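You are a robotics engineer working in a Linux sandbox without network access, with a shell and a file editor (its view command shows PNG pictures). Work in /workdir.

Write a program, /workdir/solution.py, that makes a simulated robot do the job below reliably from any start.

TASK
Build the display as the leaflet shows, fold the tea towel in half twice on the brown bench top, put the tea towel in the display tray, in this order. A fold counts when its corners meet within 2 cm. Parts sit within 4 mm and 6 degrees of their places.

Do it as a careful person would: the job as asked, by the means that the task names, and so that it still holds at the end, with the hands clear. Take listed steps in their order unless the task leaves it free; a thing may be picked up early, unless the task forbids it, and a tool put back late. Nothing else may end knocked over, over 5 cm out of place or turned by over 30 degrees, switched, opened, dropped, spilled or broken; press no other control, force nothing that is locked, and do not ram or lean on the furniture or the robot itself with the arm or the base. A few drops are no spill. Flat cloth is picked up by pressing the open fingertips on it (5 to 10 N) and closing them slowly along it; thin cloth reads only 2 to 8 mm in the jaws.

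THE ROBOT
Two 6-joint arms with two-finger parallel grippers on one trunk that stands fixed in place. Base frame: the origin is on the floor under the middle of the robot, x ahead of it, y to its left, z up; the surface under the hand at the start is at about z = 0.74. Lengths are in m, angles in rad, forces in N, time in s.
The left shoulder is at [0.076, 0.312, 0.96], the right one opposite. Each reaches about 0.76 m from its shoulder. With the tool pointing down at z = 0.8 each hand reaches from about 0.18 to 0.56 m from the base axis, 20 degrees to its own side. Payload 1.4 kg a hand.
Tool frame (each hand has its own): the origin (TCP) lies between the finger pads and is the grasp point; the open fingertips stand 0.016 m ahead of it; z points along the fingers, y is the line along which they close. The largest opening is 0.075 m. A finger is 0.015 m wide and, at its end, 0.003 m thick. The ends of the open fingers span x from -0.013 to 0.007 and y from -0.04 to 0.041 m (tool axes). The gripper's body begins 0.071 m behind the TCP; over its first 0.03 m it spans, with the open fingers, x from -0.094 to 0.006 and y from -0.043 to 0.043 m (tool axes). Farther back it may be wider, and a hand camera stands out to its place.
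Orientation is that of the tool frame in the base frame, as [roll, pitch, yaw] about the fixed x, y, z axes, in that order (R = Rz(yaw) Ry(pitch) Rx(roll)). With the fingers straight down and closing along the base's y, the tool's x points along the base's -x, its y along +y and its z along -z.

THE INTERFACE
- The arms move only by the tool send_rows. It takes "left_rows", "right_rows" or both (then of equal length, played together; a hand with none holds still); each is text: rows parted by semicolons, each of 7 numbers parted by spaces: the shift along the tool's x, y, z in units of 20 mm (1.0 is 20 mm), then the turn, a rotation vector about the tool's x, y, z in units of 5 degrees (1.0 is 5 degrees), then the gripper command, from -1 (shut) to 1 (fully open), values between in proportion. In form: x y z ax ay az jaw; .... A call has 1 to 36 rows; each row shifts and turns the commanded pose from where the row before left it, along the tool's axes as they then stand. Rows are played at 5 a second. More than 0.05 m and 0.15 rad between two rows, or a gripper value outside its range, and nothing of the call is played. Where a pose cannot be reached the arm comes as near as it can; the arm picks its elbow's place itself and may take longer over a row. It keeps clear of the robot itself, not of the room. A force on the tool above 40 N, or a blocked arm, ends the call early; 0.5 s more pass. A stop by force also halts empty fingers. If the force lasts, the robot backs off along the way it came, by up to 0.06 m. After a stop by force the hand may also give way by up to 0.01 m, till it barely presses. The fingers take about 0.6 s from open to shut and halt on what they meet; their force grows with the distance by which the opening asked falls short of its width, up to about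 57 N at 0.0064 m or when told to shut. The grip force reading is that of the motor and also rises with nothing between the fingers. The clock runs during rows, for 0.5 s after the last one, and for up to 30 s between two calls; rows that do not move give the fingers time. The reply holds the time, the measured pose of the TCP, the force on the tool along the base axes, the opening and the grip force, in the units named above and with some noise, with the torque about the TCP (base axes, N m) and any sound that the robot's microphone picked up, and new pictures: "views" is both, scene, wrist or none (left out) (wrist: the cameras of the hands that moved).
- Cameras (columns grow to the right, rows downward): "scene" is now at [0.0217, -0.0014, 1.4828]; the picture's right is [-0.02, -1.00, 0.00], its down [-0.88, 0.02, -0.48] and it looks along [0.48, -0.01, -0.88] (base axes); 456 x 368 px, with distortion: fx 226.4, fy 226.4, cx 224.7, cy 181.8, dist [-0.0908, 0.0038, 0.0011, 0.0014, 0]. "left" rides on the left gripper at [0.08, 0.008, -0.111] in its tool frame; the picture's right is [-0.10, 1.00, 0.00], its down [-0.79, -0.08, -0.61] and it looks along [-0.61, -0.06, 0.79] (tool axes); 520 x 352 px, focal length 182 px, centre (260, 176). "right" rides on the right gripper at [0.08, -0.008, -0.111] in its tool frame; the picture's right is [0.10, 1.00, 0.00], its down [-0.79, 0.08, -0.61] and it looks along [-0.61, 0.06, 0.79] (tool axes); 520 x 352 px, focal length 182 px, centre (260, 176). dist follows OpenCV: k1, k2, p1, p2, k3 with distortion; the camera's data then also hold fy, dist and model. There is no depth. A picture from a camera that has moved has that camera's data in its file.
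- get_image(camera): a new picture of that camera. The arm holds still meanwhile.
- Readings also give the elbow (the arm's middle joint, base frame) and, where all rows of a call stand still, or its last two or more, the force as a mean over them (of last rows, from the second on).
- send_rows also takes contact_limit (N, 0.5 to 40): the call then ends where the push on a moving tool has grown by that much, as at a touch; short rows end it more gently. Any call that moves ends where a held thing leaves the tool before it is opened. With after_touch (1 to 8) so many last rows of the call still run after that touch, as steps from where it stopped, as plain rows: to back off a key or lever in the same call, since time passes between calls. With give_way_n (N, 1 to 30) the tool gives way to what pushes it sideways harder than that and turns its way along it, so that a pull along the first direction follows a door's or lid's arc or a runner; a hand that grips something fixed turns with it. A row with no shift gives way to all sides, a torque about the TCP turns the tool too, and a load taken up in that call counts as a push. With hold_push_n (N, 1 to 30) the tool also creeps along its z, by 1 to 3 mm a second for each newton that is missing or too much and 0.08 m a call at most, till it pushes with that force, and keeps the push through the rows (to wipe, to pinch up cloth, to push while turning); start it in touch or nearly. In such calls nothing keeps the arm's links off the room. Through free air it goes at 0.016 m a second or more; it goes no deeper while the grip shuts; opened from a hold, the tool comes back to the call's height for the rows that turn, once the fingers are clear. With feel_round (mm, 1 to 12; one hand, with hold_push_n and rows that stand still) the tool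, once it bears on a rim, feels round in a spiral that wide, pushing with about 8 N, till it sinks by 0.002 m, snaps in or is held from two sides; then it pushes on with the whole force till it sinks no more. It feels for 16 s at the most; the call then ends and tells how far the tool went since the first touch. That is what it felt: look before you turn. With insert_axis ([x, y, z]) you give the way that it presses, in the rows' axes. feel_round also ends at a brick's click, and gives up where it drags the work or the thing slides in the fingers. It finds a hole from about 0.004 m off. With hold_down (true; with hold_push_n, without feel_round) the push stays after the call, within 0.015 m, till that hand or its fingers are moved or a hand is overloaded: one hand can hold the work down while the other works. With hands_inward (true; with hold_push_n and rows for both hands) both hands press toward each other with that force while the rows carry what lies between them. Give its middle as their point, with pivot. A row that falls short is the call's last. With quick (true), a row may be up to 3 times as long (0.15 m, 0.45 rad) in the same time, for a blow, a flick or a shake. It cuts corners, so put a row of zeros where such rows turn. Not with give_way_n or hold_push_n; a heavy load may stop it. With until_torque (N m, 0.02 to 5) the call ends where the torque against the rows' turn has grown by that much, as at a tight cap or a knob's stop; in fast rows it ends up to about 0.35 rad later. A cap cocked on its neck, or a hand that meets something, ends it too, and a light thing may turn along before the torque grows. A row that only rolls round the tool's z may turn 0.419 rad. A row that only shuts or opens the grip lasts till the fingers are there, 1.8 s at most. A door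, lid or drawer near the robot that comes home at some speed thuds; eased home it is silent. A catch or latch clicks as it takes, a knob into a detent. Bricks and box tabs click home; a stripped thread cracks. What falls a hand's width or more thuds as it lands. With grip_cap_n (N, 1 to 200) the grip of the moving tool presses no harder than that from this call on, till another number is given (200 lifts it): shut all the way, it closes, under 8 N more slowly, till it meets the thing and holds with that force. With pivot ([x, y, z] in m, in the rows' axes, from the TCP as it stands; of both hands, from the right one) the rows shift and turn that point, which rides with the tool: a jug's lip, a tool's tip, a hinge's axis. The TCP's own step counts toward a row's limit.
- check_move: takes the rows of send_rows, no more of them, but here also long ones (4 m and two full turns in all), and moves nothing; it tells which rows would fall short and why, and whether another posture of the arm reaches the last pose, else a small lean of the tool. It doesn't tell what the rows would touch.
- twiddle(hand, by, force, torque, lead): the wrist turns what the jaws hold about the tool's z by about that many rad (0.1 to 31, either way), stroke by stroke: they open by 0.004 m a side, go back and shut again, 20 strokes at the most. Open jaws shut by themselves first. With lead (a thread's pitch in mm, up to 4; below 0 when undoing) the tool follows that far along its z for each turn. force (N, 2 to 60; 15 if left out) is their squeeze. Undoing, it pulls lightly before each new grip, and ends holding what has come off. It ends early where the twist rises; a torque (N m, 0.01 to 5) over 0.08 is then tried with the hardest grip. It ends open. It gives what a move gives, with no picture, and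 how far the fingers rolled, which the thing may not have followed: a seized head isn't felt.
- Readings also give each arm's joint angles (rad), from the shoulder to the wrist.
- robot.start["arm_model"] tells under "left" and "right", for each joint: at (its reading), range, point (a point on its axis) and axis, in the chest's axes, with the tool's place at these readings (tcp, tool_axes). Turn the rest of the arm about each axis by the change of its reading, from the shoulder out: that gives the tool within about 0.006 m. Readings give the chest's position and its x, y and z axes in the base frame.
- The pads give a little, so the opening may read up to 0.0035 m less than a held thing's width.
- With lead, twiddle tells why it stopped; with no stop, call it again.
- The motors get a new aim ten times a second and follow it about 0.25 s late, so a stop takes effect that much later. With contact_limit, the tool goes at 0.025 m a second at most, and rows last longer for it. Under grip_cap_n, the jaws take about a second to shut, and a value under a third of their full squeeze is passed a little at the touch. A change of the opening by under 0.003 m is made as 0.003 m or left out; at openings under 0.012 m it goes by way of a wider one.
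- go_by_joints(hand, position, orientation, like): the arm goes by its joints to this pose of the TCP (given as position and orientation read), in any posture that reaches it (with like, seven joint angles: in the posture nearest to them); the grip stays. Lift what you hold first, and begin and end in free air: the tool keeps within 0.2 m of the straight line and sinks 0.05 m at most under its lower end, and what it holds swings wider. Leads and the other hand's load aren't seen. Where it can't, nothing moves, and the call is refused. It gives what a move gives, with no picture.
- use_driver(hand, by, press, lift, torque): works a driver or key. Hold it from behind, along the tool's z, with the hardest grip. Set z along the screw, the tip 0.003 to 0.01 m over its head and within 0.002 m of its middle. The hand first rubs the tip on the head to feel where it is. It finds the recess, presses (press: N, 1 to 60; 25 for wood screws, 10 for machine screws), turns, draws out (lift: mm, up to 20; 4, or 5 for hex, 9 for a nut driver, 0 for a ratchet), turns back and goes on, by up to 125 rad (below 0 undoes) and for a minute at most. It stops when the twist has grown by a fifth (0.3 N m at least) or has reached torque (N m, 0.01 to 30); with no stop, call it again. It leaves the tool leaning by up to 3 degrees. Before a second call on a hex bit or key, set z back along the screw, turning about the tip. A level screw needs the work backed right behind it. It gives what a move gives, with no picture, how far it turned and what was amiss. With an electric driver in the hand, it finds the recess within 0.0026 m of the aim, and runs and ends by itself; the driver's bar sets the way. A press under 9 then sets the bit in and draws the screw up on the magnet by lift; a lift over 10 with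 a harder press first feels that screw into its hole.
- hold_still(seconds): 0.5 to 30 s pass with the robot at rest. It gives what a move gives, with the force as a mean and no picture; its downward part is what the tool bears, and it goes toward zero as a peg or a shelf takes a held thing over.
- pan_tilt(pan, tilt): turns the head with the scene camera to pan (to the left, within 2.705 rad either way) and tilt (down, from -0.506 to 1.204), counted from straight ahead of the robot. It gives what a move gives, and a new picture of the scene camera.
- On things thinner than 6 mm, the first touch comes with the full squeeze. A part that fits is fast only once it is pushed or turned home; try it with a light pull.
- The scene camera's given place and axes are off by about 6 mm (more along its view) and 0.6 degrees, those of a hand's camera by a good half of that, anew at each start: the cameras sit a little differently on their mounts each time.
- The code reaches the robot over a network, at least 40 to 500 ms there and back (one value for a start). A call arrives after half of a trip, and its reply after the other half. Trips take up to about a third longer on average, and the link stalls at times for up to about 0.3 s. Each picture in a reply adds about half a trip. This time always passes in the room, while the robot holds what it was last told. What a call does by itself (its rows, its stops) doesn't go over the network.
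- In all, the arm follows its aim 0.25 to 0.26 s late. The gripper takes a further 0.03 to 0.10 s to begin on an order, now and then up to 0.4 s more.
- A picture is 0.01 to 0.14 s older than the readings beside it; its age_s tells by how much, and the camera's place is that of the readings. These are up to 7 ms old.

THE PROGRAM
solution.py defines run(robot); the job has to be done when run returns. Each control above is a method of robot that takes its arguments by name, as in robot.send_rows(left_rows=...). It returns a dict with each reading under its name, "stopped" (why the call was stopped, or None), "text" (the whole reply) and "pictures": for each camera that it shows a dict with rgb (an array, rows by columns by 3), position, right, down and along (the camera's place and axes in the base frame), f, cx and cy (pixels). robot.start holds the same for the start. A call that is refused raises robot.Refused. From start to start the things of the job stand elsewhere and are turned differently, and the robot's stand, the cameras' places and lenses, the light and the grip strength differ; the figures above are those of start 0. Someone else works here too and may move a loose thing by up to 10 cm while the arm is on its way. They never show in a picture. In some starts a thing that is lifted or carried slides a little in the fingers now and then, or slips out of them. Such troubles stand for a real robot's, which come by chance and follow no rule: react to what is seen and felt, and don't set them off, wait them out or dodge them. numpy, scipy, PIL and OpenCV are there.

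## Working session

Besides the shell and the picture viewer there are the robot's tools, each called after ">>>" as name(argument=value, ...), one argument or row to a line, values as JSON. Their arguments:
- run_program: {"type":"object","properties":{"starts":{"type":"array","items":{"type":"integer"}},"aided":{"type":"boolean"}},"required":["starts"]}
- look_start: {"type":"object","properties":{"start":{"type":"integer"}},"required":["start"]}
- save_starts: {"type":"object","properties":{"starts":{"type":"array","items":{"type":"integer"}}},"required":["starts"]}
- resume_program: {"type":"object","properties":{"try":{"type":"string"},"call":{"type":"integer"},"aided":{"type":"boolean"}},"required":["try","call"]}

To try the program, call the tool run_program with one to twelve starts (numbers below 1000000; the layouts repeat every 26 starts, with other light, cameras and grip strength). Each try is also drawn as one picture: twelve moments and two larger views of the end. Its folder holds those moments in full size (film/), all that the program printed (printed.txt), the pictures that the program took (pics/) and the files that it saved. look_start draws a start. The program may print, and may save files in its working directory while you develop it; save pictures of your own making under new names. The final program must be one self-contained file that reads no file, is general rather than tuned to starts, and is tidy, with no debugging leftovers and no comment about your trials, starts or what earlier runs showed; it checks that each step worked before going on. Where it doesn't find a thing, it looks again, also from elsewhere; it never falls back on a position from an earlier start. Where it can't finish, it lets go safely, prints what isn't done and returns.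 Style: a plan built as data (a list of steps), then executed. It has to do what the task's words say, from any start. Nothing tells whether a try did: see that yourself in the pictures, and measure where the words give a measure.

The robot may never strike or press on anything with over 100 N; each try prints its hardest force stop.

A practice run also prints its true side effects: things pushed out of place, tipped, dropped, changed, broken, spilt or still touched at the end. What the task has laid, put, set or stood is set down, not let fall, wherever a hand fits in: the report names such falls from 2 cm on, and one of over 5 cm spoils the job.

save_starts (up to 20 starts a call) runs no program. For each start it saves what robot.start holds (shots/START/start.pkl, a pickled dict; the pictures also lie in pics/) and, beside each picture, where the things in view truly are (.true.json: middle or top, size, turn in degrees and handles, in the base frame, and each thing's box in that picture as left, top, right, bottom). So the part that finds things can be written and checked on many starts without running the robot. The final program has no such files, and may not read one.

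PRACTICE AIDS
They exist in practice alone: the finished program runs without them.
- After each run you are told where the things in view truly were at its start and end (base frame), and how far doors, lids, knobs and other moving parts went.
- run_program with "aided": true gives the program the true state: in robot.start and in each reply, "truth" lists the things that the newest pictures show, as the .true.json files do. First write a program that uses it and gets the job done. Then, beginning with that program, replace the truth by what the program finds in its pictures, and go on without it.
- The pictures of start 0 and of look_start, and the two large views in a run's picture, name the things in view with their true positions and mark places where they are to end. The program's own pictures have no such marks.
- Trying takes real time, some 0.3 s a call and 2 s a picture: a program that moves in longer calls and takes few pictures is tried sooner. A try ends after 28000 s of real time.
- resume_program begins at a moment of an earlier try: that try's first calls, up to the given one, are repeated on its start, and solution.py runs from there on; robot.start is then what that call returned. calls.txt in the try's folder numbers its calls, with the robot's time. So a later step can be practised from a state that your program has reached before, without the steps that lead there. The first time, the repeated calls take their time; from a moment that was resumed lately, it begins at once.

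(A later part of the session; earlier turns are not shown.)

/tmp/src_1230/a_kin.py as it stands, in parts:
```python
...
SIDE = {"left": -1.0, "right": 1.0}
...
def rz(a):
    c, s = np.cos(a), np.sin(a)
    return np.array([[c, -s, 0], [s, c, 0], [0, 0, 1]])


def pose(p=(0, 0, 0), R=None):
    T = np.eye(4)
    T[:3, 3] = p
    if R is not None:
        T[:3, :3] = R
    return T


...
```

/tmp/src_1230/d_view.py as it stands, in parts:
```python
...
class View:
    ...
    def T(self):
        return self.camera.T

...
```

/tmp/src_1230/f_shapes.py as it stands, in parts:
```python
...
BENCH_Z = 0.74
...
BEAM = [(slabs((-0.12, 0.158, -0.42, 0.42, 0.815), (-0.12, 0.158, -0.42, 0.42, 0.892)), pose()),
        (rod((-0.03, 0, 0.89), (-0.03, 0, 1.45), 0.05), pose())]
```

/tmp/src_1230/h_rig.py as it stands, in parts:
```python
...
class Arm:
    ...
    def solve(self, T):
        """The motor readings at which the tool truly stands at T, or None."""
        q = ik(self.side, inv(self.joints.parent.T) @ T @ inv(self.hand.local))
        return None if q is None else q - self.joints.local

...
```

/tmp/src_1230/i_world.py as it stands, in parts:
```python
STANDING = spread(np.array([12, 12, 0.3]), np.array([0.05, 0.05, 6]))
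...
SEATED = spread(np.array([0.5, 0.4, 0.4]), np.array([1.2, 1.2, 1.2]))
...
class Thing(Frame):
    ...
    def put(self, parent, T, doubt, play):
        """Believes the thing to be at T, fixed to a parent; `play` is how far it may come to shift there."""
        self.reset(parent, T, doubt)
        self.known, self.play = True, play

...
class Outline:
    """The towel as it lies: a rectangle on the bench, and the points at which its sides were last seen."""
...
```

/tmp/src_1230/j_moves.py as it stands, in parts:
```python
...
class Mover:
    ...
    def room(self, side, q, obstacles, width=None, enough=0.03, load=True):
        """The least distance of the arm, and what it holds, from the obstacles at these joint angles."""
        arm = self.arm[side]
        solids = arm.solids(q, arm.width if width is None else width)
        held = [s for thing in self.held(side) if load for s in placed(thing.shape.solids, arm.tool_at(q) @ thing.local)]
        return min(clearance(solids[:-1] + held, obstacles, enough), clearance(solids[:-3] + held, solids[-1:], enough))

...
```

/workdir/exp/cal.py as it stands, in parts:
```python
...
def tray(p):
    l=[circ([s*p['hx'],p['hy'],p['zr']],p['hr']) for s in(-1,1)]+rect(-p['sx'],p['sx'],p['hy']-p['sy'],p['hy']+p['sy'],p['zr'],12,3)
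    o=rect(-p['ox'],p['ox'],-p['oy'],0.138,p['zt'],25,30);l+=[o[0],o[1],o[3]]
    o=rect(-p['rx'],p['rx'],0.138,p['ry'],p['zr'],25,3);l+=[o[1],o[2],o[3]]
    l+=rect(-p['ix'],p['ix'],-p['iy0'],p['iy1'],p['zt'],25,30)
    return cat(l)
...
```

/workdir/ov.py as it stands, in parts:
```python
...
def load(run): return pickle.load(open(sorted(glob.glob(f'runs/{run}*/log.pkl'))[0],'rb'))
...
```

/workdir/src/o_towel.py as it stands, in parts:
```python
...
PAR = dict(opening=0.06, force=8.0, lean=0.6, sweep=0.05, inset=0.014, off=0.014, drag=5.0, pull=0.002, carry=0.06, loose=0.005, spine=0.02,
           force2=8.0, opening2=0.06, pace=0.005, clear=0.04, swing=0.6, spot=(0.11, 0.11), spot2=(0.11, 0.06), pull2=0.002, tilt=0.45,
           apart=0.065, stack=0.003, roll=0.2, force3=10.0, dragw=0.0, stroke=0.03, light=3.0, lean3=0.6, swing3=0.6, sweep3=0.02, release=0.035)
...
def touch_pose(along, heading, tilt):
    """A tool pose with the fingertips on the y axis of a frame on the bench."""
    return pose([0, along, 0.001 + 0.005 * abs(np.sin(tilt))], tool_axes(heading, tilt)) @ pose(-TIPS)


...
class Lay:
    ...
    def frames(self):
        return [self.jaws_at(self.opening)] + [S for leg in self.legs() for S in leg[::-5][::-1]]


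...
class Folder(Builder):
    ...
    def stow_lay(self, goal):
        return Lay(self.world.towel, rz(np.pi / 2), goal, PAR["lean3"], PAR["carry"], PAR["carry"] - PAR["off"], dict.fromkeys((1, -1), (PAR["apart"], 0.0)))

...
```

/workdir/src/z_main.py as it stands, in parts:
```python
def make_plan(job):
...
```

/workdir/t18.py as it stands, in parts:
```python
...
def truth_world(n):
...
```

```bash
cd /workdir && cat src/n_display.py
```

```text
LABEL_DEPTH, POST_DEPTH, SIGN_DEPTH, HOOP_DEPTH = 0.014, 0.022, 0.02, 0.018
WATCH_VIEWS = [(heading, tilt, aside) for heading in (-0.9, -0.6, -0.3, 0, 0.3, 0.6) for tilt in (1.1, 0.9, 0.7)
               for aside in (-0.5, 0, 0.5)]


# Ways into a tight socket. A part leans so that one corner dips in, slides to the socket's wall and is stood up
# against that. Each way gives that corner and where it first touches (mm along and across), then its stages: the
# lean along and across and the twist (degrees), and the force along, across and up (N).
PEG_WAY = ((0, 6), (0, -4), [(0, 20, 0, 0, 3, -2), (0, 20, 0, 0, 2, -3), (0, 0, 0, 0, 1.2, -3.5)])
WAYS = {
    POST: PEG_WAY,
    HOOP: PEG_WAY,
    SIGN: ((0, 6), (0, 4), [(0, 20, 0, 0, -2.5, -2), (0, 20, 0, 1.5, -1.2, -2), (0, 20, 0, -1.5, -1.2, -2),
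                            (0, 0, 0, 0, -1, -4)]),
    LABEL: ((35, 6), (-4, -4), [(7, 20, 3, 3, 2.5, -2), (7, 20, 3, 3, 0.6, -2), (0, 20, 3, 1.5, 0.3, -2.5),
                                (0, 20, 0, 0, 2, -2), (0, 0, 0, 0, 1.2, -4)]),
}


class Socket:
    """The place of a part: its pose on the thing that takes it, and how deep it goes in there."""

    def __init__(self, host, point, depth):
        self.host, self.local, self.depth = host, pose(np.array(point) - UP * depth), depth
        self.misses = 0

    @property
    def T(self):
        return self.host.T @ self.local


class Entry:
    """One way of a part into its socket: its turn there, and the directions along and across."""

    def __init__(self, socket, shape, turn, along, across):
        self.socket, self.turn, self.axes = socket, pose(R=rz(turn)), np.array([along, across, UP])
        corner, start, stages = WAYS[shape]
        self.corner, self.start = np.array(corner) @ self.axes[:2] / 1000, np.array([*start, 0.0])
        self.leans, self.forces = np.hsplit(np.array(stages, float), 2)

    @property
    def seat(self):
        return self.socket.T @ self.turn

    def pose(self, lean, at):
        """The part's pose at this lean, with its corner so many mm from the socket's mouth."""
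        place = self.corner + UP * self.socket.depth + at @ self.axes / 1000
        R = rot(np.cross(*self.axes[:2]) * np.radians(lean[2])) @ rot(np.cross(UP, np.radians(lean) @ self.axes))
        return self.socket.T @ pose(place, R) @ pose(-self.corner) @ self.turn

    def over(self, height):
        return self.pose(self.leans[0], self.start + UP * height)

    def holds(self, T):
        """Whether a part at T sits in the socket."""
        off = inv(self.seat) @ T
        return np.hypot(*off[:2, 3]) < 0.009 and off[2, 3] < 0.004 and off[2, 2] > np.cos(0.14)

    def reached(self, T):
        """Where the corner is, with the part at T."""
        place = apply(inv(self.socket.T) @ T @ inv(self.turn), self.corner)
        return self.axes @ (place - self.corner - UP * self.socket.depth) * 1000


class Builder(Handler):
    """Moves the tray and fits the parts of the display."""

    def tray_path(self, goal):
        """Poses that slide the tray to a goal, swerving to the right round the towel."""
        tray, towel = self.world.tray, self.world.towel.corners
        start = on_bench(tray.T)
        poses = line(start, goal, 0.012, 0.06)
        edge = towel[:, 1].min() - 0.02
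        over = np.array([max(0, apply(T, TRAY.corners)[:, 1].max() - edge) for T in poses])
        first = shifted(start, -Y_AXIS * over[0])
        return line(start, first, 0.012) + [shifted(T, -Y_AXIS * d) for T, d in zip(poses, over)]

    def move_tray(self, goal):
        tray, arm = self.world.tray, self.arm["right"]
        for _ in range(4):
            self.locate(tray)
            distance, angle = gap(tray.T, goal)
            if distance < 0.02 and angle < 0.1:
                return
            path = self.tray_path(goal)
            for count in (len(path), len(path) * 2 // 3, len(path) // 3):
                poses = [tray.T] + path[:count][::-3]
                rated = [(min(min(arm.ease(T @ g.T) for T in poses), 0.3) - 0.3 * g.cost, g) for g in TRAY_GRASPS]
                grasp = next((g for ease, g in sorted(rated, key=lambda entry: -entry[0])
                              if ease > 0.03 and self.can_hold("right", tray, g, tray.T, 0.008)), None)
                if grasp:
                    self.drag_tray(grasp, goal, count / len(path))
                    break
        raise Trouble("the tray does not get to its place")

    def drag_tray(self, grasp, goal, share):
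        tray, arm = self.world.tray, self.arm["right"]
        self.come_to("right", tray, grasp)
        self.rig.set_jaws({"right": 0.0}, rows=5)
        path, G = self.tray_path(goal), inv(on_bench(tray.T)) @ arm.tool
        if arm.width > 0.002:
            self.rig.follow({"right": [T @ G for T in path[:round(len(path) * share)]]}, free=False)
            tray.put(None, on_bench(arm.tool @ inv(G)), STANDING, STANDING)
        self.let_go("right", grasp.opening, 0.07)
        self.look("right", [tray])

    def building_place(self):
        towel = self.world.towel.corners
        return pose([max(0.36, towel[:, 0].min() + 0.09), towel[:, 1].min() - 0.06 - RAIL_Y, BENCH_Z])

    def entries(self, part, grasp, socket):
        """The entries by which the right hand can bring a part into its socket with this grasp, the best first."""
        arm, count = self.arm["right"], 24 if part.shape is POST else 2
        obstacles = self.obstacles("right", [part], other_arm=False)

        def awkward(turn):
            T = socket.T @ pose(R=rz(turn)) @ grasp.T
            return -arm.comfort(T) - 0.25 * T[1, 2]

        for turn in sorted(np.arange(count) * 2 * np.pi / count, key=awkward)[:8]:
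            if not self.can_hold("right", part, grasp, socket.T @ pose(R=rz(turn)), 0.003, True):
                continue
            if part.shape in (POST, HOOP):
                closing = unit(rz(turn) @ grasp.T[:3, 1] * (1, 1, 0))
                ways = [(np.cross(closing, UP), s * closing) for s in (1, -1)]
            else:
                ways = [(a * X_AXIS, b * Y_AXIS) for a in (1, -1) for b in (1, -1)]
            entries = [Entry(socket, part.shape, turn, *axes) for axes in ways]
            for entry in sorted(entries, key=lambda e: (e.over(0) @ grasp.T)[2, 2] - arm.comfort(e.over(0) @ grasp.T)):
                tools = [entry.pose(lean, -UP * 5) @ grasp.T for lean in np.unique(entry.leans, axis=0)]
                if self.can_lift("right", entry.over(0) @ grasp.T, 0.025) and all(
                        self.fits("right", T, obstacles, 0.004, width=grasp.width, load=False) for T in tools):
                    yield entry

    def holds(self, part, T):
        """The ways in which a part can be picked up from T."""
        sides = [side for side, s in SIDE.items() if s * T[1, 3] < 0.16 or self.care < 0.3]
        holds = [(side, g) for side in sides for g in GRASPS[part.shape]
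                 if self.can_lift(side, T @ g.aim, 0.035) and self.can_hold(side, part, g, T)]
        return sorted(holds, key=lambda hold: hold[1].cost - 2 * min(0.25, self.arm[hold[0]].ease(T @ hold[1].aim)))

    def relay_places(self, part, rest):
        """Free poses between the arms at which a part can be set down and taken up again."""
        near = self.world.towel.corners[:, 0].min() + 0.02 + 0.3 * np.ptp(part.shape.corners, axis=0).max()
        others = [s for thing in self.world.things if thing is not part for s in thing.solids]
        for yaw in np.radians([0, 180, 25, -25, 155, 205, 55, -55, 125, 235, 90, 270]):
            for dx, y in ((0, 0), (0, 0.07), (0, -0.07), (0.06, 0)):
                T = pose([max(0.33, near) + dx, y, BENCH_Z + 0.001], rz(yaw)) @ rest
                if clearance(placed(part.shape.solids, T), others) >= 0.03:
                    yield T

    def way_on(self, part, holds, socket):
        """The best of these holds for getting a part to its socket, and the move that follows it; or None."""
        fitting = cache(lambda grasp: any(self.entries(part, grasp, socket)))
        for side, grasp in holds:
            if side == "right" and (grasp.cost < 0.3 or part.shape in (POST, HOOP)) and fitting(grasp):
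                return side, grasp, (self.insert, part, socket)
        if part.shape in (LABEL, SIGN):
            finals = [g for g in GRASPS[part.shape] if g.cost < 0.3 and fitting(g)]
            places = [T for T in self.relay_places(part, pose()) if any(self.can_hold("right", part, g, T) for g in finals)]
            for side, grasp in holds:
                for T in places:
                    if self.can_hold(side, part, grasp, T, leaving=True) and self.can_lift(side, T @ grasp.T, 0.04):
                        return side, grasp, (self.set_down, side, part, T)
        pairs = [(grasp, final) for side, grasp in holds if side == "left" for final in GRASPS[part.shape]
                 if final.cost < 1.3 and np.linalg.norm((grasp.T - final.T) @ (0, 0, PAD, 1)) > 0.012]
        for margin in (0.015, 0.007):
            for grasp, final in sorted(pairs, key=lambda pair: pair[0].cost + pair[1].cost):
                if fitting(final) and self.hands_clear(grasp, final, margin * max(self.care, 0.4)):
                    T = self.meeting(part, grasp, final)
                    if T is not None:
                        return "left", grasp, (self.hand_over, part, final, T)
        return None

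    def fit(self, part, socket):
        """Brings a part from wherever it is into its socket."""
        for _ in range(14):
            side = self.holder(part)
            if not side:
                self.locate(part)
                if part.parent is socket.host:
                    return
            for self.care in (1.0, 0.5, 0.15):
                holds = [(side, Grasp(inv(part.local), self.arm[side].width))] if side else self.holds(part, part.T)
                way = self.way_on(part, holds, socket)
                if way:
                    break
            else:
                raise Trouble(f"no way to get the {part.name} to its place")
            if side:
                way[2][0](*way[2][1:])
            else:
                self.pick(way[0], part, way[1])
        raise Trouble(f"the {part.name} does not get to its place")

    def watch_poses(self, part, entry):
        """Two poses from which the left camera sees a part over its socket from different sides, the better one last."""
        left, right = self.arm["left"], self.arm["right"]
        tool, mouth = entry.seat @ inv(part.local), entry.seat[:3, 3] + UP * entry.socket.depth
        busy = [s for P in (shifted(tool, UP * 0.03), tool, drawn_back(tool, 0.04))
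                for s in right.solids(right.need(P), right.width + LOOSE)]
        fixed = right.solids(right.q, right.width) + [s for thing in self.world.things if thing is not part for s in thing.solids]
        edges = apply(part.T, part.shape.edges[:, :3])
        marks, rated = edges[edges[:, 2] < part.middle[2]], []
        obstacles, outward = self.obstacles("left") + busy, heading_of(mouth - arm_base("left"))
        for heading, tilt, aside in WATCH_VIEWS:
            poses = (viewpoint(mouth, distance, outward + heading, tilt, aside) for distance in np.arange(0.19, 0.44, 0.04))
            P = next((P for P in poses if self.fits("left", P, obstacles, 0.03)), None)
            if P is None:
                continue
            eye = (P @ left.camera.local)[:3, 3]
            screens = [(s, Q, 0.002) for s, Q in fixed + fingers(P, OPENING)]
            sight = unit(mouth - eye)
            rated.append((0.3 * abs(sight @ right.tool[:3, 1]) + 0.8 * min(-sight[2], 0.45) - 0.1 * abs(aside)
                          - hidden(eye, marks, screens).mean() - 2 * np.linalg.norm(eye - mouth), sight, P))
        if not rated:
            raise Trouble(f"the left camera gets no view of the {part.name}'s place")
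        best = max(rated, key=lambda view: view[0])
        other = max(rated, key=lambda view: view[0] + np.linalg.norm(np.cross(view[1], best[1])))
        return [other[2], best[2]][other is best:]

    def insert(self, part, socket):
        arm, world = self.arm["right"], self.world
        entries = list(islice(self.entries(part, Grasp(inv(part.local), arm.width), socket), 1 + socket.misses % 4))
        entry = entries[socket.misses % 4 % len(entries)]
        display = [thing for thing in world.things if world.tray in (thing, thing.parent)]
        self.make_way("left", socket.T[:3, 3])
        self.open_hand("left")
        self.carry_to("right", part, entry.over(15))
        self.look("right", display)
        for P in self.watch_poses(part, entry):
            self.go("left", P)
            self.look("left", display + [part])
        self.look("right", display + [part])
        home = self.slide_in(part, entry)
        if home:
            world.tray.local = shifted(world.tray.T, (part.T - entry.seat)[:3, 3] * (0.7, 0.7, 0))
            self.rig.move("right", arm.tool, free=False)
        world.belief.forget(world.tray, STANDING / 3, 1.0)
        world.belief.forget(part, part.play / 3, 1.0)
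        if not (home and part in self.look_twice(display + [part]) and entry.holds(part.T)):
            socket.misses += 1
            self.rig.move("right", shifted(arm.tool, UP * (0.015 - entry.reached(part.T)[2] / 1000)), 0.003, free=False)
            return
        if part.shape is HOOP:
            self.rig.move("right", pose(part.T[:3, 3], entry.seat[:3, :3]) @ inv(part.local), turn=0.02, free=False)
        part.put(socket.host, entry.seat, SEATED, SEATED)
        self.let_go("right", arm.width + LOOSE)
        if part not in self.look_twice(display + [part]):
            raise Trouble(f"the {part.name} has not stayed in its place")

    def look_twice(self, things):
        return self.look("right", things) + self.look("left", things)

    def press(self, part, entry, stops):
        """Moves the part through leans, places of its corner and forces there. Returns where the corner gets to."""
        arm, path = self.arm["right"], []
        for lean, at, force in stops:
            T = entry.pose(lean, at)
            corner = apply(T @ inv(entry.turn), entry.corner)
            path.append(arm.pressing(T @ inv(part.local), corner, entry.socket.T[:3, :3] @ (force @ entry.axes)))
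        self.rig.track({"right": path}, free=False)
        return entry.reached(part.T)

    def slide_in(self, part, entry):
        """Feels a part into its socket. Returns whether the hand has gone all the way."""
        lean, force, depth = entry.leans[0], -1.5 * UP, entry.socket.depth * 1000
        kept = np.array([part.shape is LABEL, 1, 1])
        self.rig.move("right", entry.over(6) @ inv(part.local), 0.005)
        self.rig.settle({"right": entry.over(6) @ inv(part.local)}, 0.0015, 2)
        at = self.press(part, entry, [(lean, entry.start + UP * z, force * (z < 0)) for z in (3, 0, -1)])
        for next_lean, next_force in zip(entry.leans, entry.forces):
            count = 3 + int(np.abs(next_lean - lean).max() / 2.5)
            at = self.press(part, entry, [(lean + (next_lean - lean) * k / count, at * kept,
                                           force + (next_force - force) * min(1, k / 3)) for k in range(1, count + 1)])
            lean, force = next_lean, next_force
        for _ in range(4):
            if at[2] < 1 - depth or np.hypot(*at[:2]) > 12:
                break
            before, at = at, self.press(part, entry, [(lean, at * kept - UP * z, -4 * UP) for z in (1, 2, 3)])
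            if at[2] > before[2] - 1.5:
                break
        return at[2] < 4 - depth
```

```bash
cd /workdir && cat t18.py t55.py lib.py ed.py; cat src/c_solid.py | sed -n 1,109p; grep -n "RAIL\|HOLE_X\|^TRAY\|^BENCH" src/f_shapes.py
```

```text
from lib import *
class R: pass
def truth_world(n):
    r=R();r.start=pickle.load(open(f'shots/{n}/start.pkl','rb'));w=World(r);job=Job(w)
    tr={t['name']:t for t in json.load(open(f'shots/{n}/pics/000_scene.true.json'))['things'] if 'centre' in t}
    P=lambda k:pose([*tr[k]['centre'][:2],BENCH_Z],rz(np.radians(tr[k]['yaw'])))
    for th,k in ((w.tray,'display tray'),(w.block,'post block'),(w.sign,'dark green sign'),(w.label,'cream label block'),(w.leaflet,'display leaflet')):
        if k in tr: th.put(None,P(k),STANDING,STANDING)
    for th,x in zip([w.hoop,*w.posts],BLOCK_PLACES): th.put(w.block,w.block.T@pose([x,0,0.004]),SEATED,SEATED)
    C=np.array(tr['tea towel']['own_corners']);w.towel=Outline(pose([*C.mean(0)[:2],BENCH_Z],rz(heading_of(C[2]-C[1]))),(0.461,0.317));w.front=C[:,0].min()-0.025
    w.leaflet.put(None,pickle.load(open('leaflets.pkl','rb'))[n],STANDING,STANDING)
    for s in SIDE: w.arm[s].joints.q=ik(s,pose([0.36,-0.56*SIDE[s],1.1],tool_axes(-0.35*SIDE[s],1.3)))
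    return w,job
def desc(g): return '%.1f/w%.0f/t%.0f'%(g.cost,g.width*1000,np.degrees(np.arccos(-g.T[2,2])))
if __name__=='__main__':
  for n in map(int,sys.argv[1:]):
    w,job=truth_world(n);w.tray.put(None,job.building_place(),STANDING,STANDING);s='%d '%n
    for name,f,*a in make_plan(job):
        if not name.startswith('fit'): continue
        part,sock=a;t0=time.time();way=job.way_on(part,job.holds(part,part.T),sock)
        s+='| %s '%part.name[:3]+('NONE' if way is None else desc(way[1])+(' '+desc(way[2][2]) if way[2][0]==job.hand_over else ' '+way[2][0].__name__[:3]))+' %.0fs'%(time.time()-t0)
        part.put(sock.host,sock.T,SEATED,SEATED)
    print(s,flush=True)
from t30 import *
exec(open('exp/cloth1.py').read().split('def one_hand')[1].join(['def one_hand','']).split('def towel_steps')[0])
D.make_plan=lambda job:plan(job)[:5]+[('',bench_stow,job,m) for m in '21']
for n in map(int,sys.argv[1:]): dry(n,0,0)
import glob,pickle,json,sys
for _f in sorted(glob.glob('/workdir/src/*.py')): exec(compile(open(_f).read(),_f,'exec'))
from show import grid
np.set_printoptions(precision=3,suppress=True,linewidth=180)
def wire(v,solids,scale=2,flip=True,col=(0,255,0)):
    im=cv2.resize(v.rgb[:,:,::-1].astype(np.uint8),None,fx=scale,fy=scale,interpolation=cv2.INTER_CUBIC)
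    for s,T in solids:
        P=apply(inv(v.T)@T,s.skin);P=P[P[:,2]>0.01]
        if len(P)<3: continue
        uv=np.clip((v.pixels(P)+0.5)*scale-0.5,-5000,5000)
        cv2.polylines(im,[cv2.convexHull(np.rint(uv).astype(np.int32))],True,col,1)
    return im[::-1,::-1].copy() if flip else im
def load_state(run,n):
    names={k:v for k,v in globals().items() if isinstance(v,(type,Shape))};names['spy']=None
    class U(pickle.Unpickler):
        def persistent_load(s,k): return names[k]
    return U(open(glob.glob(f'/workdir/runs/{run}*/state_{n}.pkl')[0],'rb')).load()
def who(job,side,q,ignore=()):
    arm=job.arm[side];o=job.arm[OTHER[side]];mine=arm.solids(q,arm.width);held=[s for t in job.held(side) for s in placed(t.shape.solids,arm.tool_at(q)@t.local)]
    groups={t.name:t.solids for t in job.world.things if t not in job.held(side) and t not in ignore};groups.update(bench=BENCH,beam=BEAM,other=o.solids(o.q,o.width))
    out={k:round(clearance(mine[:-1]+held,g),4) for k,g in groups.items()};out['self']=round(clearance(mine[:-3]+held,mine[-1:]),4)
    return {k:float(v) for k,v in out.items() if v<0.03}
def sub(f,a,b):
    f='/workdir/src/'+f+'.py' if '/' not in f else f
    s=open(f).read();assert s.count(a)==1,(f,a,s.count(a));open(f,'w').write(s.replace(a,b))
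def between(f,a,b,new):
    f='/workdir/src/'+f+'.py' if '/' not in f else f
    s=open(f).read();i=s.index(a);j=s.index(b,i+1) if b else len(s);open(f,'w').write(s[:i]+new+s[j:])


class Solid:
    """A convex body, given by its corners."""

    def __init__(self, corners):
        self.corners = np.asarray(corners, float)
        hull = ConvexHull(self.corners)
        self.planes = np.unique(hull.equations.round(6) + 0.0, axis=0)
        self.edges = [self.corners[np.delete(face, k)] for i, face in enumerate(hull.simplices)
                      for k, j in enumerate(hull.neighbors[i])
                      if j > i and hull.equations[i, :3] @ hull.equations[j, :3] < 0.999]
        self.skin = np.vstack([np.linspace(a, b, 2 + min(30, int(np.linalg.norm(b - a) / 0.008))) for a, b in self.edges])
        self.middle = (self.corners.min(0) + self.corners.max(0)) / 2
        self.radius = np.linalg.norm(self.corners - self.middle, axis=1).max()

    def distance(self, P):
        return (P @ self.planes[:, :3].T + self.planes[:, 3]).max(-1)

    def hides(self, eye, P, grow):
        """Which points lie in or behind this body, grown a little, as seen from the eye."""
        start = self.planes[:, :3] @ eye + self.planes[:, 3] - grow
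        slope = (P - eye) @ self.planes[:, :3].T
        cut = -start / np.where(np.abs(slope) < 1e-12, 1e-12, slope)
        enter = np.where(slope < 0, cut, 0).max(1)
        leave = np.where(slope >= 0, cut, 1).min(1)
        return np.maximum(enter, 0) < np.minimum(leave, 1)


def slabs(*layers):
    """The hull of rectangles, each given as (x0, x1, y0, y1, z)."""
    return Solid([[x, y, z] for x0, x1, y0, y1, z in layers for x in (x0, x1) for y in (y0, y1)])


def box(x, y, z0, z1):
    return slabs((-x / 2, x / 2, -y / 2, y / 2, z0), (-x / 2, x / 2, -y / 2, y / 2, z1))


def frame_along(a, b):
    """A pose at a whose z axis points to b."""
    z = unit(np.subtract(b, a))
    x = unit(np.cross([0, 1, 0] if abs(z[1]) < 0.9 else [1, 0, 0], z))
    return pose(a, np.column_stack([x, np.cross(z, x), z]))


def rod(a, b, radius, sides=8):
    angles = (np.arange(sides) + 0.5) * 2 * np.pi / sides
    ring = radius * np.c_[np.cos(angles), np.sin(angles), 0 * angles]
    return Solid(apply(frame_along(a, b), np.r_[ring, ring + UP * np.linalg.norm(np.subtract(b, a))]))


def placed(solids, T):
    return [(solid, T) for solid in solids]


def clearance(first, second, enough=0.03):
    """The least distance between two lists of placed solids, counted up to `enough`."""
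    if not first or not second:
        return enough
    A, B = ([(apply(T, s.middle), s.radius) for s, T in group] for group in (first, second))
    apart = np.linalg.norm(np.array([c for c, _ in A])[:, None] - np.array([c for c, _ in B]), axis=2)
    apart -= np.array([r for _, r in A])[:, None] + np.array([r for _, r in B])
    least = enough
    for i, j in zip(*np.nonzero(apart < enough)):
        (a, Ta), (b, Tb) = first[i], second[j]
        D = inv(Tb) @ Ta
        if b.distance(apply(D, a.middle)) - a.radius < least:
            least = min(least, b.distance(apply(D, a.skin)).min(), a.distance(apply(inv(D), b.skin)).min())
    return least


def slide_path(start, goal, corners, outlines, margin):
    """Poses that slide a body with these corners toward a goal, swerving round others as seen from above."""
    ways, path, shift = np.array([rz(angle)[0] for angle in np.radians(np.arange(0, 360, 3))]), [start], np.zeros(3)
    for k, T in enumerate(line(start, goal, 0.012, 0.06) + [goal] * 20):
        shift *= max(0, 1 - 0.007 / (np.linalg.norm(shift) + 1e-9))
        for outline in outlines * 2:
            needs = (outline @ ways.T).max(0) - ((apply(T, corners) + shift) @ ways.T).min(0) + min(margin, 0.005 * k)
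            shift += ways[needs.argmin()] * max(0, needs.min())
        if sum(gap(path[-1], shifted(T, shift))) > 0.003:
            path.append(shifted(T, shift))
    return path


FINGER = [slabs((-0.005, 0.005, 0, 0.003, 0.016), (-0.052, 0.005, 0, 0.014, -0.034), (-0.052, 0.005, 0, 0.022, -0.066)),
          slabs((-0.052, -0.040, 0, 0.014, -0.034), (-0.094, -0.040, 0, 0.024, -0.052), (-0.094, 0.005, 0, 0.024, -0.069))]
FINGERS = {1: FINGER, -1: [Solid(s.corners * [1, -1, 1]) for s in FINGER]}
PALM = [slabs((-0.092, 0.002, -0.042, 0.042, -0.061), (-0.088, -0.004, -0.042, 0.042, -0.088)),
        slabs((-0.095, -0.060, -0.016, 0.016, -0.090), (-0.095, -0.060, -0.016, 0.016, -0.112)),
        rod([-0.044, 0, -0.088], [-0.044, 0, -0.200], 0.032, 10)]
LENS = {side: [rod([0.075, -0.008 * s, -0.105], [0.093, -0.008 * s, -0.128], 0.017, 6),
               rod([-0.02, 0, -0.125], [0.085, -0.008 * s, -0.118], 0.005, 4)] for side, s in SIDE.items()}
UPPER_ARM = rod([0, 0, -0.03], [0, 0, UPPER + 0.03], 0.05, 6)
FOREARM = rod([0, 0, -0.03], [0, 0, FORE + 0.03], 0.045, 6)
WRIST_MOTOR = slabs((-WRIST - 0.03, 0.032, -0.036, 0.036, 0.028), (-0.035, 0.032, -0.032, 0.032, 0.098))


def fingers(T, width):
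    return [(s, T @ pose([0, sign * width / 2, 0])) for sign in FINGERS for s in FINGERS[sign]]


def hand_solids(side, T, width):
    return fingers(T, width) + placed(PALM + LENS[side], T)


def link_solids(side, q):
    shoulder, elbow, joint, centre, _ = links(side, q)
    wrist = pose(centre, rz(SIDE[side] * q[0]) @ ry(q[1] + q[2] + q[3] - np.pi / 2))
    return [(WRIST_MOTOR, wrist), (FOREARM, frame_along(elbow, joint)), (UPPER_ARM, frame_along(shoulder, elbow))]
54:BENCH_Z = 0.74
56:RAIL_Y, RAIL_Z, HOLE_X = 0.150, 0.028, 0.060
73:TRAY = Shape([box(0.235, 0.324, 0, 0.005)] + [
74:    slabs((x0, x1, y0, y1, 0), (x0, x1, y0, y1, RAIL_Z)) for x0, x1, y0, y1 in (
77:    [loop(0.1175, -0.162, 0.162, z, 0.012) for z in (0, RAIL_Z)]
78:    + [loop(0.1115, -0.156, 0.132, z, 0.016) for z in (0.005, RAIL_Z)]
79:    + [loop(0.036, RAIL_Y - 0.0066, RAIL_Y + 0.0066, RAIL_Z, 0.004)]
80:    + [circle(pose([s * HOLE_X, RAIL_Y, RAIL_Z]), 0.0063) for s in (-1, 1)], "pine",
82:    pits=np.array([[(s * x, RAIL_Y, RAIL_Z) for x in pair] for s in (-1, 1) for pair in ((HOLE_X, 0.08), (0.025, 0.09), (0.008, 0.1))]))
87:BENCH = [(slabs((0.1, 1.1, -1.0, 1.0, BENCH_Z - 0.1), (0.1, 1.1, -1.0, 1.0, BENCH_Z - 0.004)), pose())]
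```

```bash
cd /workdir && cat > t63.py <<'E'
from t18 import *
def built(n):
    w,job=truth_world(n)
    for name,f,*a in make_plan(job):
        if name.startswith('fit'): a[0].put(a[1].host,a[1].T,SEATED,SEATED)
    return w,job
if __name__=='__main__':
  w,job=built(5);print(w.front)
  w.towel=Outline(pose([0.36,0.12,BENCH_Z],rz(np.pi/2)),(0.235,0.16))
  w.tray.put(None,pose([0.40,-0.17,BENCH_Z],rz(np.pi)),STANDING,STANDING)
  tall=[s for t in w.things if t is not w.tray for s in t.solids]+BEAM
  for lean in (0.6,0.3):
   PAR['lean3']=PAR['swing3']=lean
   goal=w.tray.T@pose([0.08-0.046,-0.028,0.005])
   lay=job.stow_lay(goal);fr=lay.frames()
   for side,s in SIDE.items():
    for out in (0.065,0.085,0.105):
      row=[]
      for tilt in (-0.4,-0.2,0,0.2,0.45):
        G=touch_pose(s*out,-s*np.pi/2,tilt);arm=job.arm[side];P=[S@G for S in fr]
        e=min(map(arm.ease,P))
        if e<0: row.append('   e%.2f    '%e);continue
        row.append('e%.2f %3d %3d'%(e,1000*min(job.room(side,arm.solve(T),tall,0.03) for T in P),1000*min(job.room(side,arm.solve(T),w.tray.solids,0.03) for T in P)))
      print(lean,side,out,' | '.join(row))
E
python3 t63.py
```

```text
0.254
0.6 left 0.065    e-1.00     |    e-1.00     |    e-1.00     | e0.31  27   7 | e0.24  27   7
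0.6 left 0.085    e-1.00     |    e-1.00     | e0.16  28   7 | e0.32  27   7 | e0.23  27   7
0.6 left 0.105    e-1.00     |    e-1.00     | e0.26  28   7 | e0.29  27   7 | e0.22  27   5
0.6 right 0.065    e-1.00     | e0.25  27   7 | e0.42   7   7 | e0.30 -10   7 | e0.22  -8   7
0.6 right 0.085    e-0.05     | e0.32  16   7 | e0.37   0   7 | e0.27  -6   7 | e0.21  -2   7
0.6 right 0.105 e0.04  23   7 | e0.38   7   7 | e0.33  -2   7 | e0.24   5   7 | e0.21   2   5
0.3 left 0.065    e-1.00     |    e-1.00     |    e-1.00     |    e-1.00     | e0.22  30   6
0.3 left 0.085    e-1.00     |    e-1.00     |    e-1.00     |    e-1.00     | e0.25  30   6
0.3 left 0.105    e-1.00     |    e-1.00     |    e-1.00     | e0.08  30   6 | e0.24  30   6
0.3 right 0.065    e-1.00     | e0.08  27   6 | e0.41   0   6 | e0.59  -9   6 | e0.52  -9   6
0.3 right 0.085    e-0.20     | e0.16  11   6 | e0.46 -11   6 | e0.56  -9   6 | e0.52  -8   6
0.3 right 0.105    e-0.08     | e0.23  -2   6 | e0.50 -11   6 | e0.54  -9   6 | e0.52  -8   5
```

```bash
cd /workdir && ls runs | tail -8; cat runs/042_start5/printed.txt | cut -c1-200; cat ov.py; python3 ov.py 042 0-999 | cut -c1-100 | tail -30
```

```text
038_start79
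038_start87
038_start9
039_start71
040_start9
041_start5
042_start5
043_start5
from 038_start5/state_166.pkl 0.0
{'watch': (2,), 'stow': '2', 'slow': 1}
  w60 | 60 [-59, 5] [0, 2] [ 0 -2 12] | 60 [-60, 8] [-1, 5] [ 1 -1 15]
  w60 | 60 [-59, 5] [1, 2] [ 1  0 13] | 60 [-60, 8] [-1, 5] [ 1 -2 14]
  w52 | 52 [-56, 5] [-5, 2] [ 3  0 14] | 52 [-54, 8] [-2, 5] [ 1 -3 17]
  w44 | 44 [-49, 5] [-5, 2] [ 3  0 12] | 44 [-49, 8] [-5, 5] [ 2 -4 16]
  w36 | 35 [-41, 5] [-6, 2] [ 3 -2 13] | 36 [-44, 9] [-8, 5] [ 0 -4 15]
  w28 | 28 [-34, 6] [-6, 2] [ 2  1 12] | 28 [-39, 9] [-11, 5] [ 2 -4 17]
 [190 left]  w20 | 19 [-26, 6] [-7, 3] [ 0 -1  2] | 19 [-31, 11] [-13, 7] [-1 -2  3]
 [193 left]  w12 | 12 [-20, 7] [-9, 4] [-1  0  3] | 10 [-21, 11] [-11, 8] [-1  0  3]
 [194 left]  w4 | 6 [-21, 9] [-15, 7] [-1  0  4] | 5 [-18, 10] [-13, 9] [0 0 3]
  w0 | 5 [-18, 7] [-13, 6] [ 3  1 11] | 4 [-14, 7] [-11, 6] [3 1 9]
   3.7 3.1  223 S2 W26 (-9,17) (-15,8) (15,11) (9,2) top 36 0.26
calls 224 sim 492s real 138s
"""ov.py RUN cols scale n[:x0,y0,x1,y1]...  (n = call number, or a-b range); no n: list notes. RAW=1: no overlay"""
from lib import *
import os
SH={'leaflet':LEAFLET,'tray':TRAY,'post block':BLOCK,'sign':SIGN,'label':LABEL,'hoop':HOOP,'first post':POST,'second post':POST}
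class Cam: pass
def load(run): return pickle.load(open(sorted(glob.glob(f'runs/{run}*/log.pkl'))[0],'rb'))
def view_of(e):
    c=Cam();c.T=e['T'];return View(dict(rgb=e['rgb'],f=e['f'][0],fy=e['f'][1],cx=e['centre'][0]+.5,cy=e['centre'][1]+.5,dist=e['dist']),c)
def draw(e,scale,crop=None):
    v=view_of(e);im=cv2.resize(e['rgb'][:,:,::-1],None,fx=scale,fy=scale,interpolation=cv2.INTER_CUBIC)
    if not os.environ.get('RAW'):
        for name,T in e['things'].items():
            P,_=SH[name].outline(apply(inv(T),v.T[:3,3]));uv=v.project(apply(T,P))
            for p in np.rint((uv[v.shows(uv)]+.5)*scale-.5).astype(int): cv2.circle(im,tuple(map(int,p)),int(scale>1.9),(0,255,0),-1)
        for pts in (e.get('extra') or []):
            uv=v.project(np.atleast_2d(pts))
            for p in np.rint((uv[v.shows(uv)]+.5)*scale-.5).astype(int): cv2.circle(im,tuple(map(int,p)),1,(0,0,255),-1)
    if e['cam']!='scene': im=im[::-1,::-1]
    if crop: x0,y0,x1,y1=[int(c*scale) for c in crop];im=im[y0:y1,x0:x1]
    im=im.copy();cv2.putText(im,'%d %s'%(e['n'],e['cam']),(3,12),0,0.45,(0,0,255),1);return im
if __name__=='__main__':
    if len(sys.argv)<=3:
        lo,hi=map(int,sys.argv[2].split('-')) if len(sys.argv)>2 else (0,9999)
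        for e in load(sys.argv[1]):
            if lo<=e['n']<=hi: print(e['n'],e['cam'][0],'; '.join(e['notes']))
        sys.exit()
    ims=[]
    for run in sys.argv[1].split(','):
        L=load(run)
        for a in sys.argv[4:]:
            a,*c=a.split(':');crop=list(map(int,c[0].split(','))) if c else None
            if a.startswith('L'): sel=L[-int(a[1:]):][:1]
            else: lo,hi=(list(map(int,a.split('-')))*2)[:2];sel=[e for e in L if lo<=e['n']<=hi]
            ims+=[draw(e,float(sys.argv[3]),crop) for e in sel]
    cv2.imwrite('v/a.png',grid(ims,int(sys.argv[2]),1))
169 s Traceback (most recent call last):
  File "/workdir/ov.py", line 25, in <module>
    if lo<=e['n']<=hi: print(e['n'],e['cam'][0],'; '.join(e['notes']))
                                                ~~~~~~~~~^^^^^^^^^^^^
TypeError: sequence item 0: expected str instance, tuple found
```

```bash
cd /workdir && sed -i "s/'; '.join(e\['notes'\])/'; '.join(str(x if isinstance(x,str) else x[:2]) for x in e['notes'])/" ov.py && python3 ov.py 042 0-999 | cut -c1-30 | tr '\n' ' '; RAW=1 python3 ov.py 042 4 0.9 205-224:90,20,430,330
```

```text
169 s  178 l (2, 'down') 179 r (2, 'down') 182 l  183 r  187 l  188 r  191 l  192 r  196 l (2, 'shut') 197 r (2, 'shut') 199 l (2, 0) 200 r (2, 0) 203 l (2, 2) 204 r (2, 2) 205 s  209 l (2, 5) 210 r (2, 5) 211 s  213 l (2, 6) 214 r (2, 6) 216 l (2, 'open') 217 r (2, 'open') 223 s  
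```

View /workdir/v/a.png

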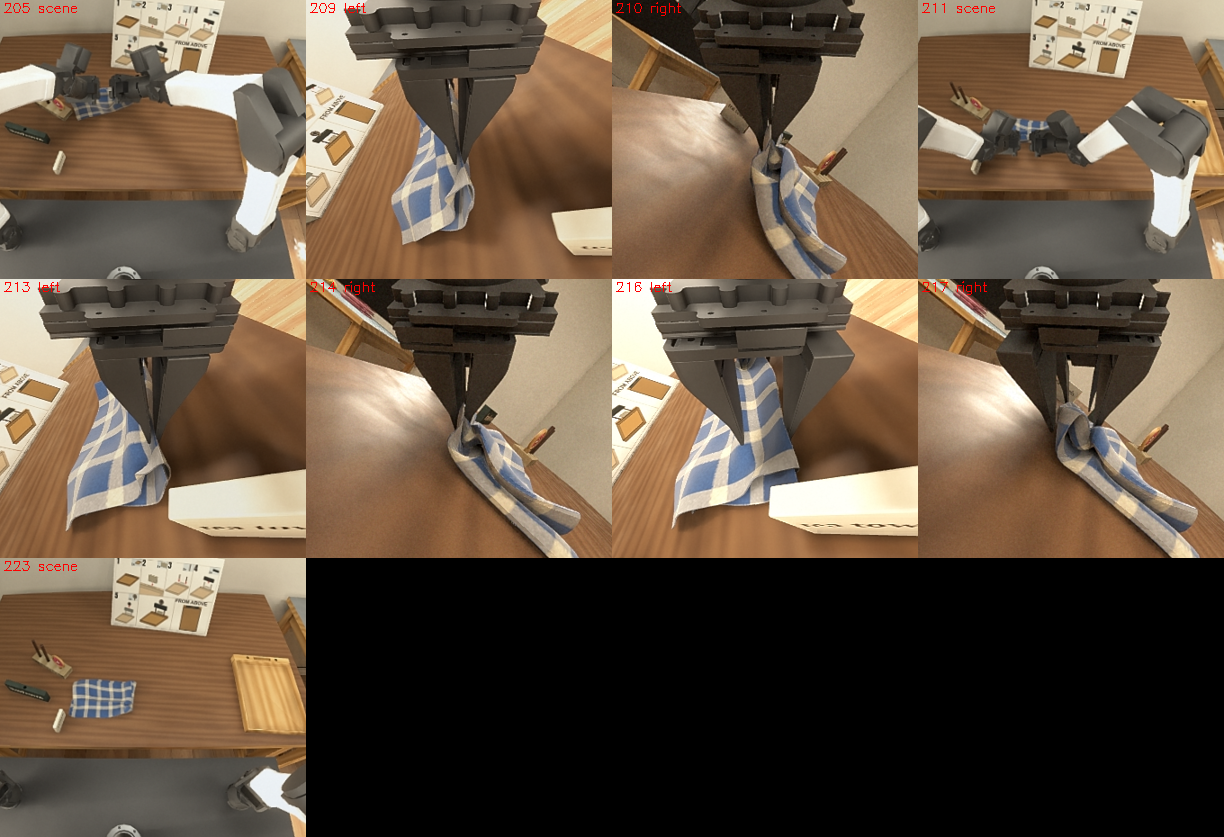

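```bash
cd /workdir && python3 - <<'E'
import pickle
L=pickle.load(open('runs/042_start5/log.pkl','rb'))
print([t for t in L[-1]['truth'] if t['name']=='tea towel'])
print([t for t in L[-1]['truth'] if t['name']=='display tray'])
E
cat t30.py dt.sh; cat dry.py | head -70; grep -h "out of reach" runs/03[78]*/texts.txt | cut -c1-330 | head -5
```

```text
[{'name': 'tea towel', 'centre': [0.415, 0.077, 0.746], 'corners': [[0.479, -0.049, 0.743], [0.483, 0.19, 0.747], [0.344, 0.195, 0.743], [0.357, -0.03, 0.759]], 'top_z': 0.776, 'own_corners': [[0.483, 0.19, 0.747], [0.467, 0.179, 0.741], [0.483, 0.17, 0.742], [0.492, 0.173, 0.745]], 'lies_open': 0.26}]
[{'name': 'display tray', 'centre': [0.433, -0.551, 0.754], 'size': [0.235, 0.324, 0.028], 'yaw': -94.0, 'tilt': 0, 'foot_top_z': [0.74, 0.768]}, {'name': 'display tray', 'top': [0.421, -0.55, 0.745], 'size': [0.223, 0.288], 'yaw': -94.0}]
from dry import *
import dry as D,os
World.find_towel=lambda w,v:True
Outline.bulge=lambda s,k:-k;World.stripe=lambda *a:None;Job.edge_miss=lambda *a:0.0
desc=lambda p:' '.join('%s%.0f'%(h[0],np.degrees(np.arcsin(np.clip(G[2,0],-1,1)))*-1) for h,G in p.items())
def lay(job,L,p):
    job.folds=job.folds
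    g=L.goal;D.F.notes.append('%s %.0f '%(g[:2,3].round(2),np.degrees(heading_of(-g[:3,0])))+desc(p)+' L%.1f'%L.lean+('' if job.care==1 else '!'))
    D.F.grip.update(left=0,right=0)
wrapm(Job,'lay',lambda j,*a:D.F.grip.update(left=.002,right=.002),lay)
b=Job.best_of
def best(job,o,what):
    r=b(job,o,what);D.F.last=r
    if 'beside' in what: D.F.notes.append('%s %.0f'%(r[0][:2,3].round(2),np.degrees(heading_of(r[0][:3,0]))+90)+('' if job.care==1 else '!'))
    if 'turn' in what:
        path,G=r[-1];oh=[100*(job.world.front-Outline(T,job.world.towel.size).corners[:,0].min()) for T in path]
        D.F.notes.append(' '.join('%s%.0f'%(h[0],np.degrees(np.arccos(-G[2,2]))) for h,G in G.items())+'%s %.0f oh%.0f/%.0f j%.0f'%(path[-1][:2,3].round(2),np.degrees(heading_of(path[-1][:3,0])),max(oh),oh[-1],1000*max(gap(a,b)[0] for a,b in zip(path,path[1:])))+('' if job.care==1 else '!'))
    return r
Job.best_of=best
def plan(job):
    job.world.stripes=np.ones(2);w=job.world;w.tray.put(None,job.building_place(),STANDING,STANDING)
    for name,f,*a in make_plan(job):
        if name.startswith('fit'): a[0].put(a[1].host,a[1].T,SEATED,SEATED)
    return make_plan(job)[10:int(os.environ.get("LAST",99))+1]
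D.make_plan=plan
if __name__=='__main__':
  for n in map(int,sys.argv[1:]): dry(n,0,0)
(OMP_NUM_THREADS=1 python3 t30.py 0 1 2 3 4 5 6 7 8 9 10 11 12 > /tmp/a.txt & OMP_NUM_THREADS=1 python3 t30.py 13 14 15 16 17 18 19 20 21 22 23 24 25 > /tmp/b.txt; wait); cat /tmp/a.txt /tmp/b.txt
"""dry.py SEED layouts... : kinematic dry run of the plan (perception replaced by truth plus noise)"""
from lib import *
from t18 import truth_world
import traceback
DEAD_BAND[:]=0;BACKLASH[:]=0
class Fake:
    Refused=Exception
    def __init__(s,job): s.job=job;s.n=0;s.rows=0;s.grip={h:0 for h in SIDE}
def play(rig,aims,jaws=None,**o):
    rows=rig.rows_for(aims,jaws or {});F.n+=1;F.rows+=len(next(iter(rows.values())))
    for h,r in rows.items():
        a=rig.arm[h];a.aim=a.joints.q=np.clip(r[-1][:6],Q_LOW,Q_HIGH);a.jaw=r[-1][6];a.width=max((a.jaw+1)/2*OPENING,F.grip[h])
        over=np.abs(a.aim-r[-1][:6]).max()
        if over>0.02: F.notes.append('limit %s %.2f'%(h,over))
    return True
Rig.play=play;Arm.learn=lambda a:None
World.picture=lambda w,c:c;World.turn_head=lambda w,*a:'scene';World.orient_tray=lambda *a:None
World.see=lambda w,v,t:True
def wrapm(cls,name,before=None,after=None):
    f=getattr(cls,name)
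    def g(*a,**k):
        if before: before(*a)
        r=f(*a,**k)
        if after: after(*a)
        return r
    setattr(cls,name,g)
def noisy(job,side,thing,grasp):
    a=job.arm[side];pads=pose(UP*PAD);d=np.clip(F.rng.normal(0,1,6),-2,2)*np.r_[.002,.0003,.002,.01,.04,.01]
    thing.local=pads@step(d)@inv(pads)@thing.local
wrapm(Job,'grip',lambda j,h,t,g:F.grip.__setitem__(h,g.width),noisy)
wrapm(Job,'drag_tray',lambda j,*a:F.grip.__setitem__('right',0.006))
wrapm(Job,'let_go',lambda j,h,*a:F.grip.__setitem__(h,0))
Entry.holds=lambda *a:True
def slide(job,part,e):
    job.rig.move('right',e.over(0)@inv(part.local));ok=F.rng.random()<0.8
    if ok: job.rig.move('right',e.seat@inv(part.local))
    w=job.world;w.tray.local=w.tray.local@step(F.rng.normal(0,1,6)*np.r_[.002,.002,0,0,0,.01]);return ok
Job.slide_in=slide
for nm in 'pick set_down hand_over insert drag_tray'.split():
    wrapm(Job,nm,lambda j,*a,nm=nm:F.notes.append(nm[0]+''.join(x[0].upper() for x in a if isinstance(x,str))+('' if j.care==1 else '(%.1f)'%j.care)))
def dry(n,seed,first=4,last=99):
    global F
    w,job=truth_world(n);F=Fake(job);F.rng=np.random.default_rng([seed,n]);F.notes=[];t0=time.time()
    for h,a in w.arm.items():
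        T=a.tool;a.joints.local=np.radians(F.rng.normal(0,1,6)*[.25,1,1.7,3,1.2,2.5]);a.joints.q=a.aim=a.solve(T);a.width=OPENING;a.jaw=1
        a.joints.parent.local=pose(F.rng.normal(0,.006,3))
    try:
        for name,f,*a in make_plan(job)[first:last+1]: F.notes.append('|');f(*a)
    except Exception as e: F.notes.append('FAIL '+repr(e)+' < '.join(f.name for f in traceback.extract_tb(e.__traceback__)[::-1][:5]))
    print(n,' '.join(F.notes),'%.0fs'%(time.time()-t0),flush=True);return job
if __name__=='__main__':
    for n in map(int,sys.argv[2:]): dry(n,int(sys.argv[1]))grep: runs/03[78]*/texts.txt: No such file or directory
```

```bash
cd /workdir && grep -h "out of reach" runs/04*/texts.txt | cut -c1-420 | head -4; sed -n 84,89p src/f_shapes.py; grep -h "held thing" runs/04*/texts.txt | cut -c1-400 | head -2; grep -h "passed its limit" runs/04*/texts.txt | cut -c1-500 | head -2; cat t58.py | head -20
```

```text
64 send_rows time_s: 166.9 | left_contact_force: [-7.6, 2.0, 5.3] | left_gripper_width: 0.0 | right_contact_force: [2.9, 2.2, 3.6] | right_gripper_width: 0.0 | right hand out of reach, approached as far as the arm can: row 7 (row 7: the arm would meet the robot's body; short by 0.004 m and 0.0 rad) | left joints allow a turn about the tool's z of: [2.094, -1.92] | right joints allow a turn about the tool's z of: [1.2
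                [loop(0.21, -0.097, 0.097, 0, 0.01)]
                + [stroke((x, y, 0), (x, y / 2, 0.135), 0, 0.01) for x in (-0.21, 0.21) for y in (-0.097, 0.097)],
                "cream", lattice((-0.2, 0.2), (-0.08, 0.08), (0.03, 0.03), (10, 3, 1)))
BENCH = [(slabs((0.1, 1.1, -1.0, 1.0, BENCH_Z - 0.1), (0.1, 1.1, -1.0, 1.0, BENCH_Z - 0.004)), pose())]
BEAM = [(slabs((-0.12, 0.158, -0.42, 0.42, 0.815), (-0.12, 0.158, -0.42, 0.42, 0.892)), pose()),
        (rod((-0.03, 0, 0.89), (-0.03, 0, 1.45), 0.05), pose())]
190 send_rows time_s: 443.8 | left_contact_force: [-2.7, 0.2, 5.7] | left_gripper_width: 0.0184 | right_contact_force: [-1.8, -3.9, 6.9] | right_gripper_width: 0.0187 | left joints allow a turn about the tool's z of: [1.222, -2.967] | right joints allow a turn about the tool's z of: [3.142, -1.047] | stopped in row 3 (right hand): the held thing left the tool; the commanded pose is now the measure
193 send_rows time_s: 445.5 | left_contact_force: [-3.5, -0.6, 3.6] | left_gripper_width: 0.0112 | right_contact_force: [-4.6, -3.1, 3.7] | right_gripper_width: 0.0109 | left joints allow a turn about the tool's z of: [1.222, -2.967] | right joints allow a turn about the tool's z of: [3.142, -1.047] | stopped in row 4 (right hand): the held thing left the tool; the commanded pose is now the measur
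from t50 import *
class Stop(Exception): pass
def info(r,step):
    n,job,k=[s for s in states(r) if s[2]==step][0]
    L=[e for e in load(r) if e['cam']=='scene' and e['n']>n][0]
    job.view_towel=lambda:None
    job.world.find_towel(view_of(L))
    b=job.best_of
    def spy(o,w):
        f=b(o,w);path,t=f[-1]
        print(r[4:],'care',job.care,'front %.3f'%job.world.front,'from',path[0][:2,3].round(2),'%.0f'%np.degrees(heading_of(path[0][:3,0])),'to',path[-1][:2,3].round(2),'%.0f'%np.degrees(heading_of(path[-1][:3,0])),'n',len(path),
          [(apply(G,TIPS)[:2].round(2),int(np.degrees(np.arccos(-G[2,2])))) for G in t.values()],'overhang %.3f'%max(job.world.front-S.Outline(T,job.world.towel.size).corners[:,0].min() for T in path));raise Stop
    job.best_of=spy
    try: job.turn_towel()
    except Stop: pass
for r in sys.argv[1:]: info(r,11)
```

```bash
cd /workdir && grep -h "out of reach" runs/04*/texts.txt | sed 's/.*gripper_width[^|]*|//; s/[a-z]* joints allow[^|]*|*//g' | cut -c1-400; grep -h "stopped" runs/0[34]*/texts.txt | sed 's/.*stopped in row [0-9]*//; s/[0-9.]\+/N/g' | sort | uniq -c; grep -h -o "the force on the tool[^]]*" runs/0[23]*/printed.txt runs/00*/printed.txt runs/01*/printed.txt | sed 's/[0-9.]\+/N/g' | sort | uniq -c | head; ls runs/039_start71; head -3 runs/039_start71/calls.txt
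```

```text
 right hand out of reach, approached as far as the arm can: row 7 (row 7: the arm would meet the robot's body; short by 0.004 m and 0.0 rad) |  
      3  (left hand): the held thing left the tool; the commanded pose is now the measured one
      5  (right hand): the held thing left the tool; the commanded pose is now the measured one
      7 the force on the tool passed its limit at N N (the readings are fro
     12 the force on the tool passed its limit at N N (the readings are from
     11 the force on the tool passed its limit at N N (the readings are from 
      1 the force on the tool passed its limit at N N (the readings are from after the stop); the commanded pose is now the me
calls.txt
film
film.png
log.pkl
pics
printed.txt
solution.py
state_79.pkl
texts.txt
1 1.4 s send_rows
2 5.5 s send_rows
3 5.6 s get_image
```

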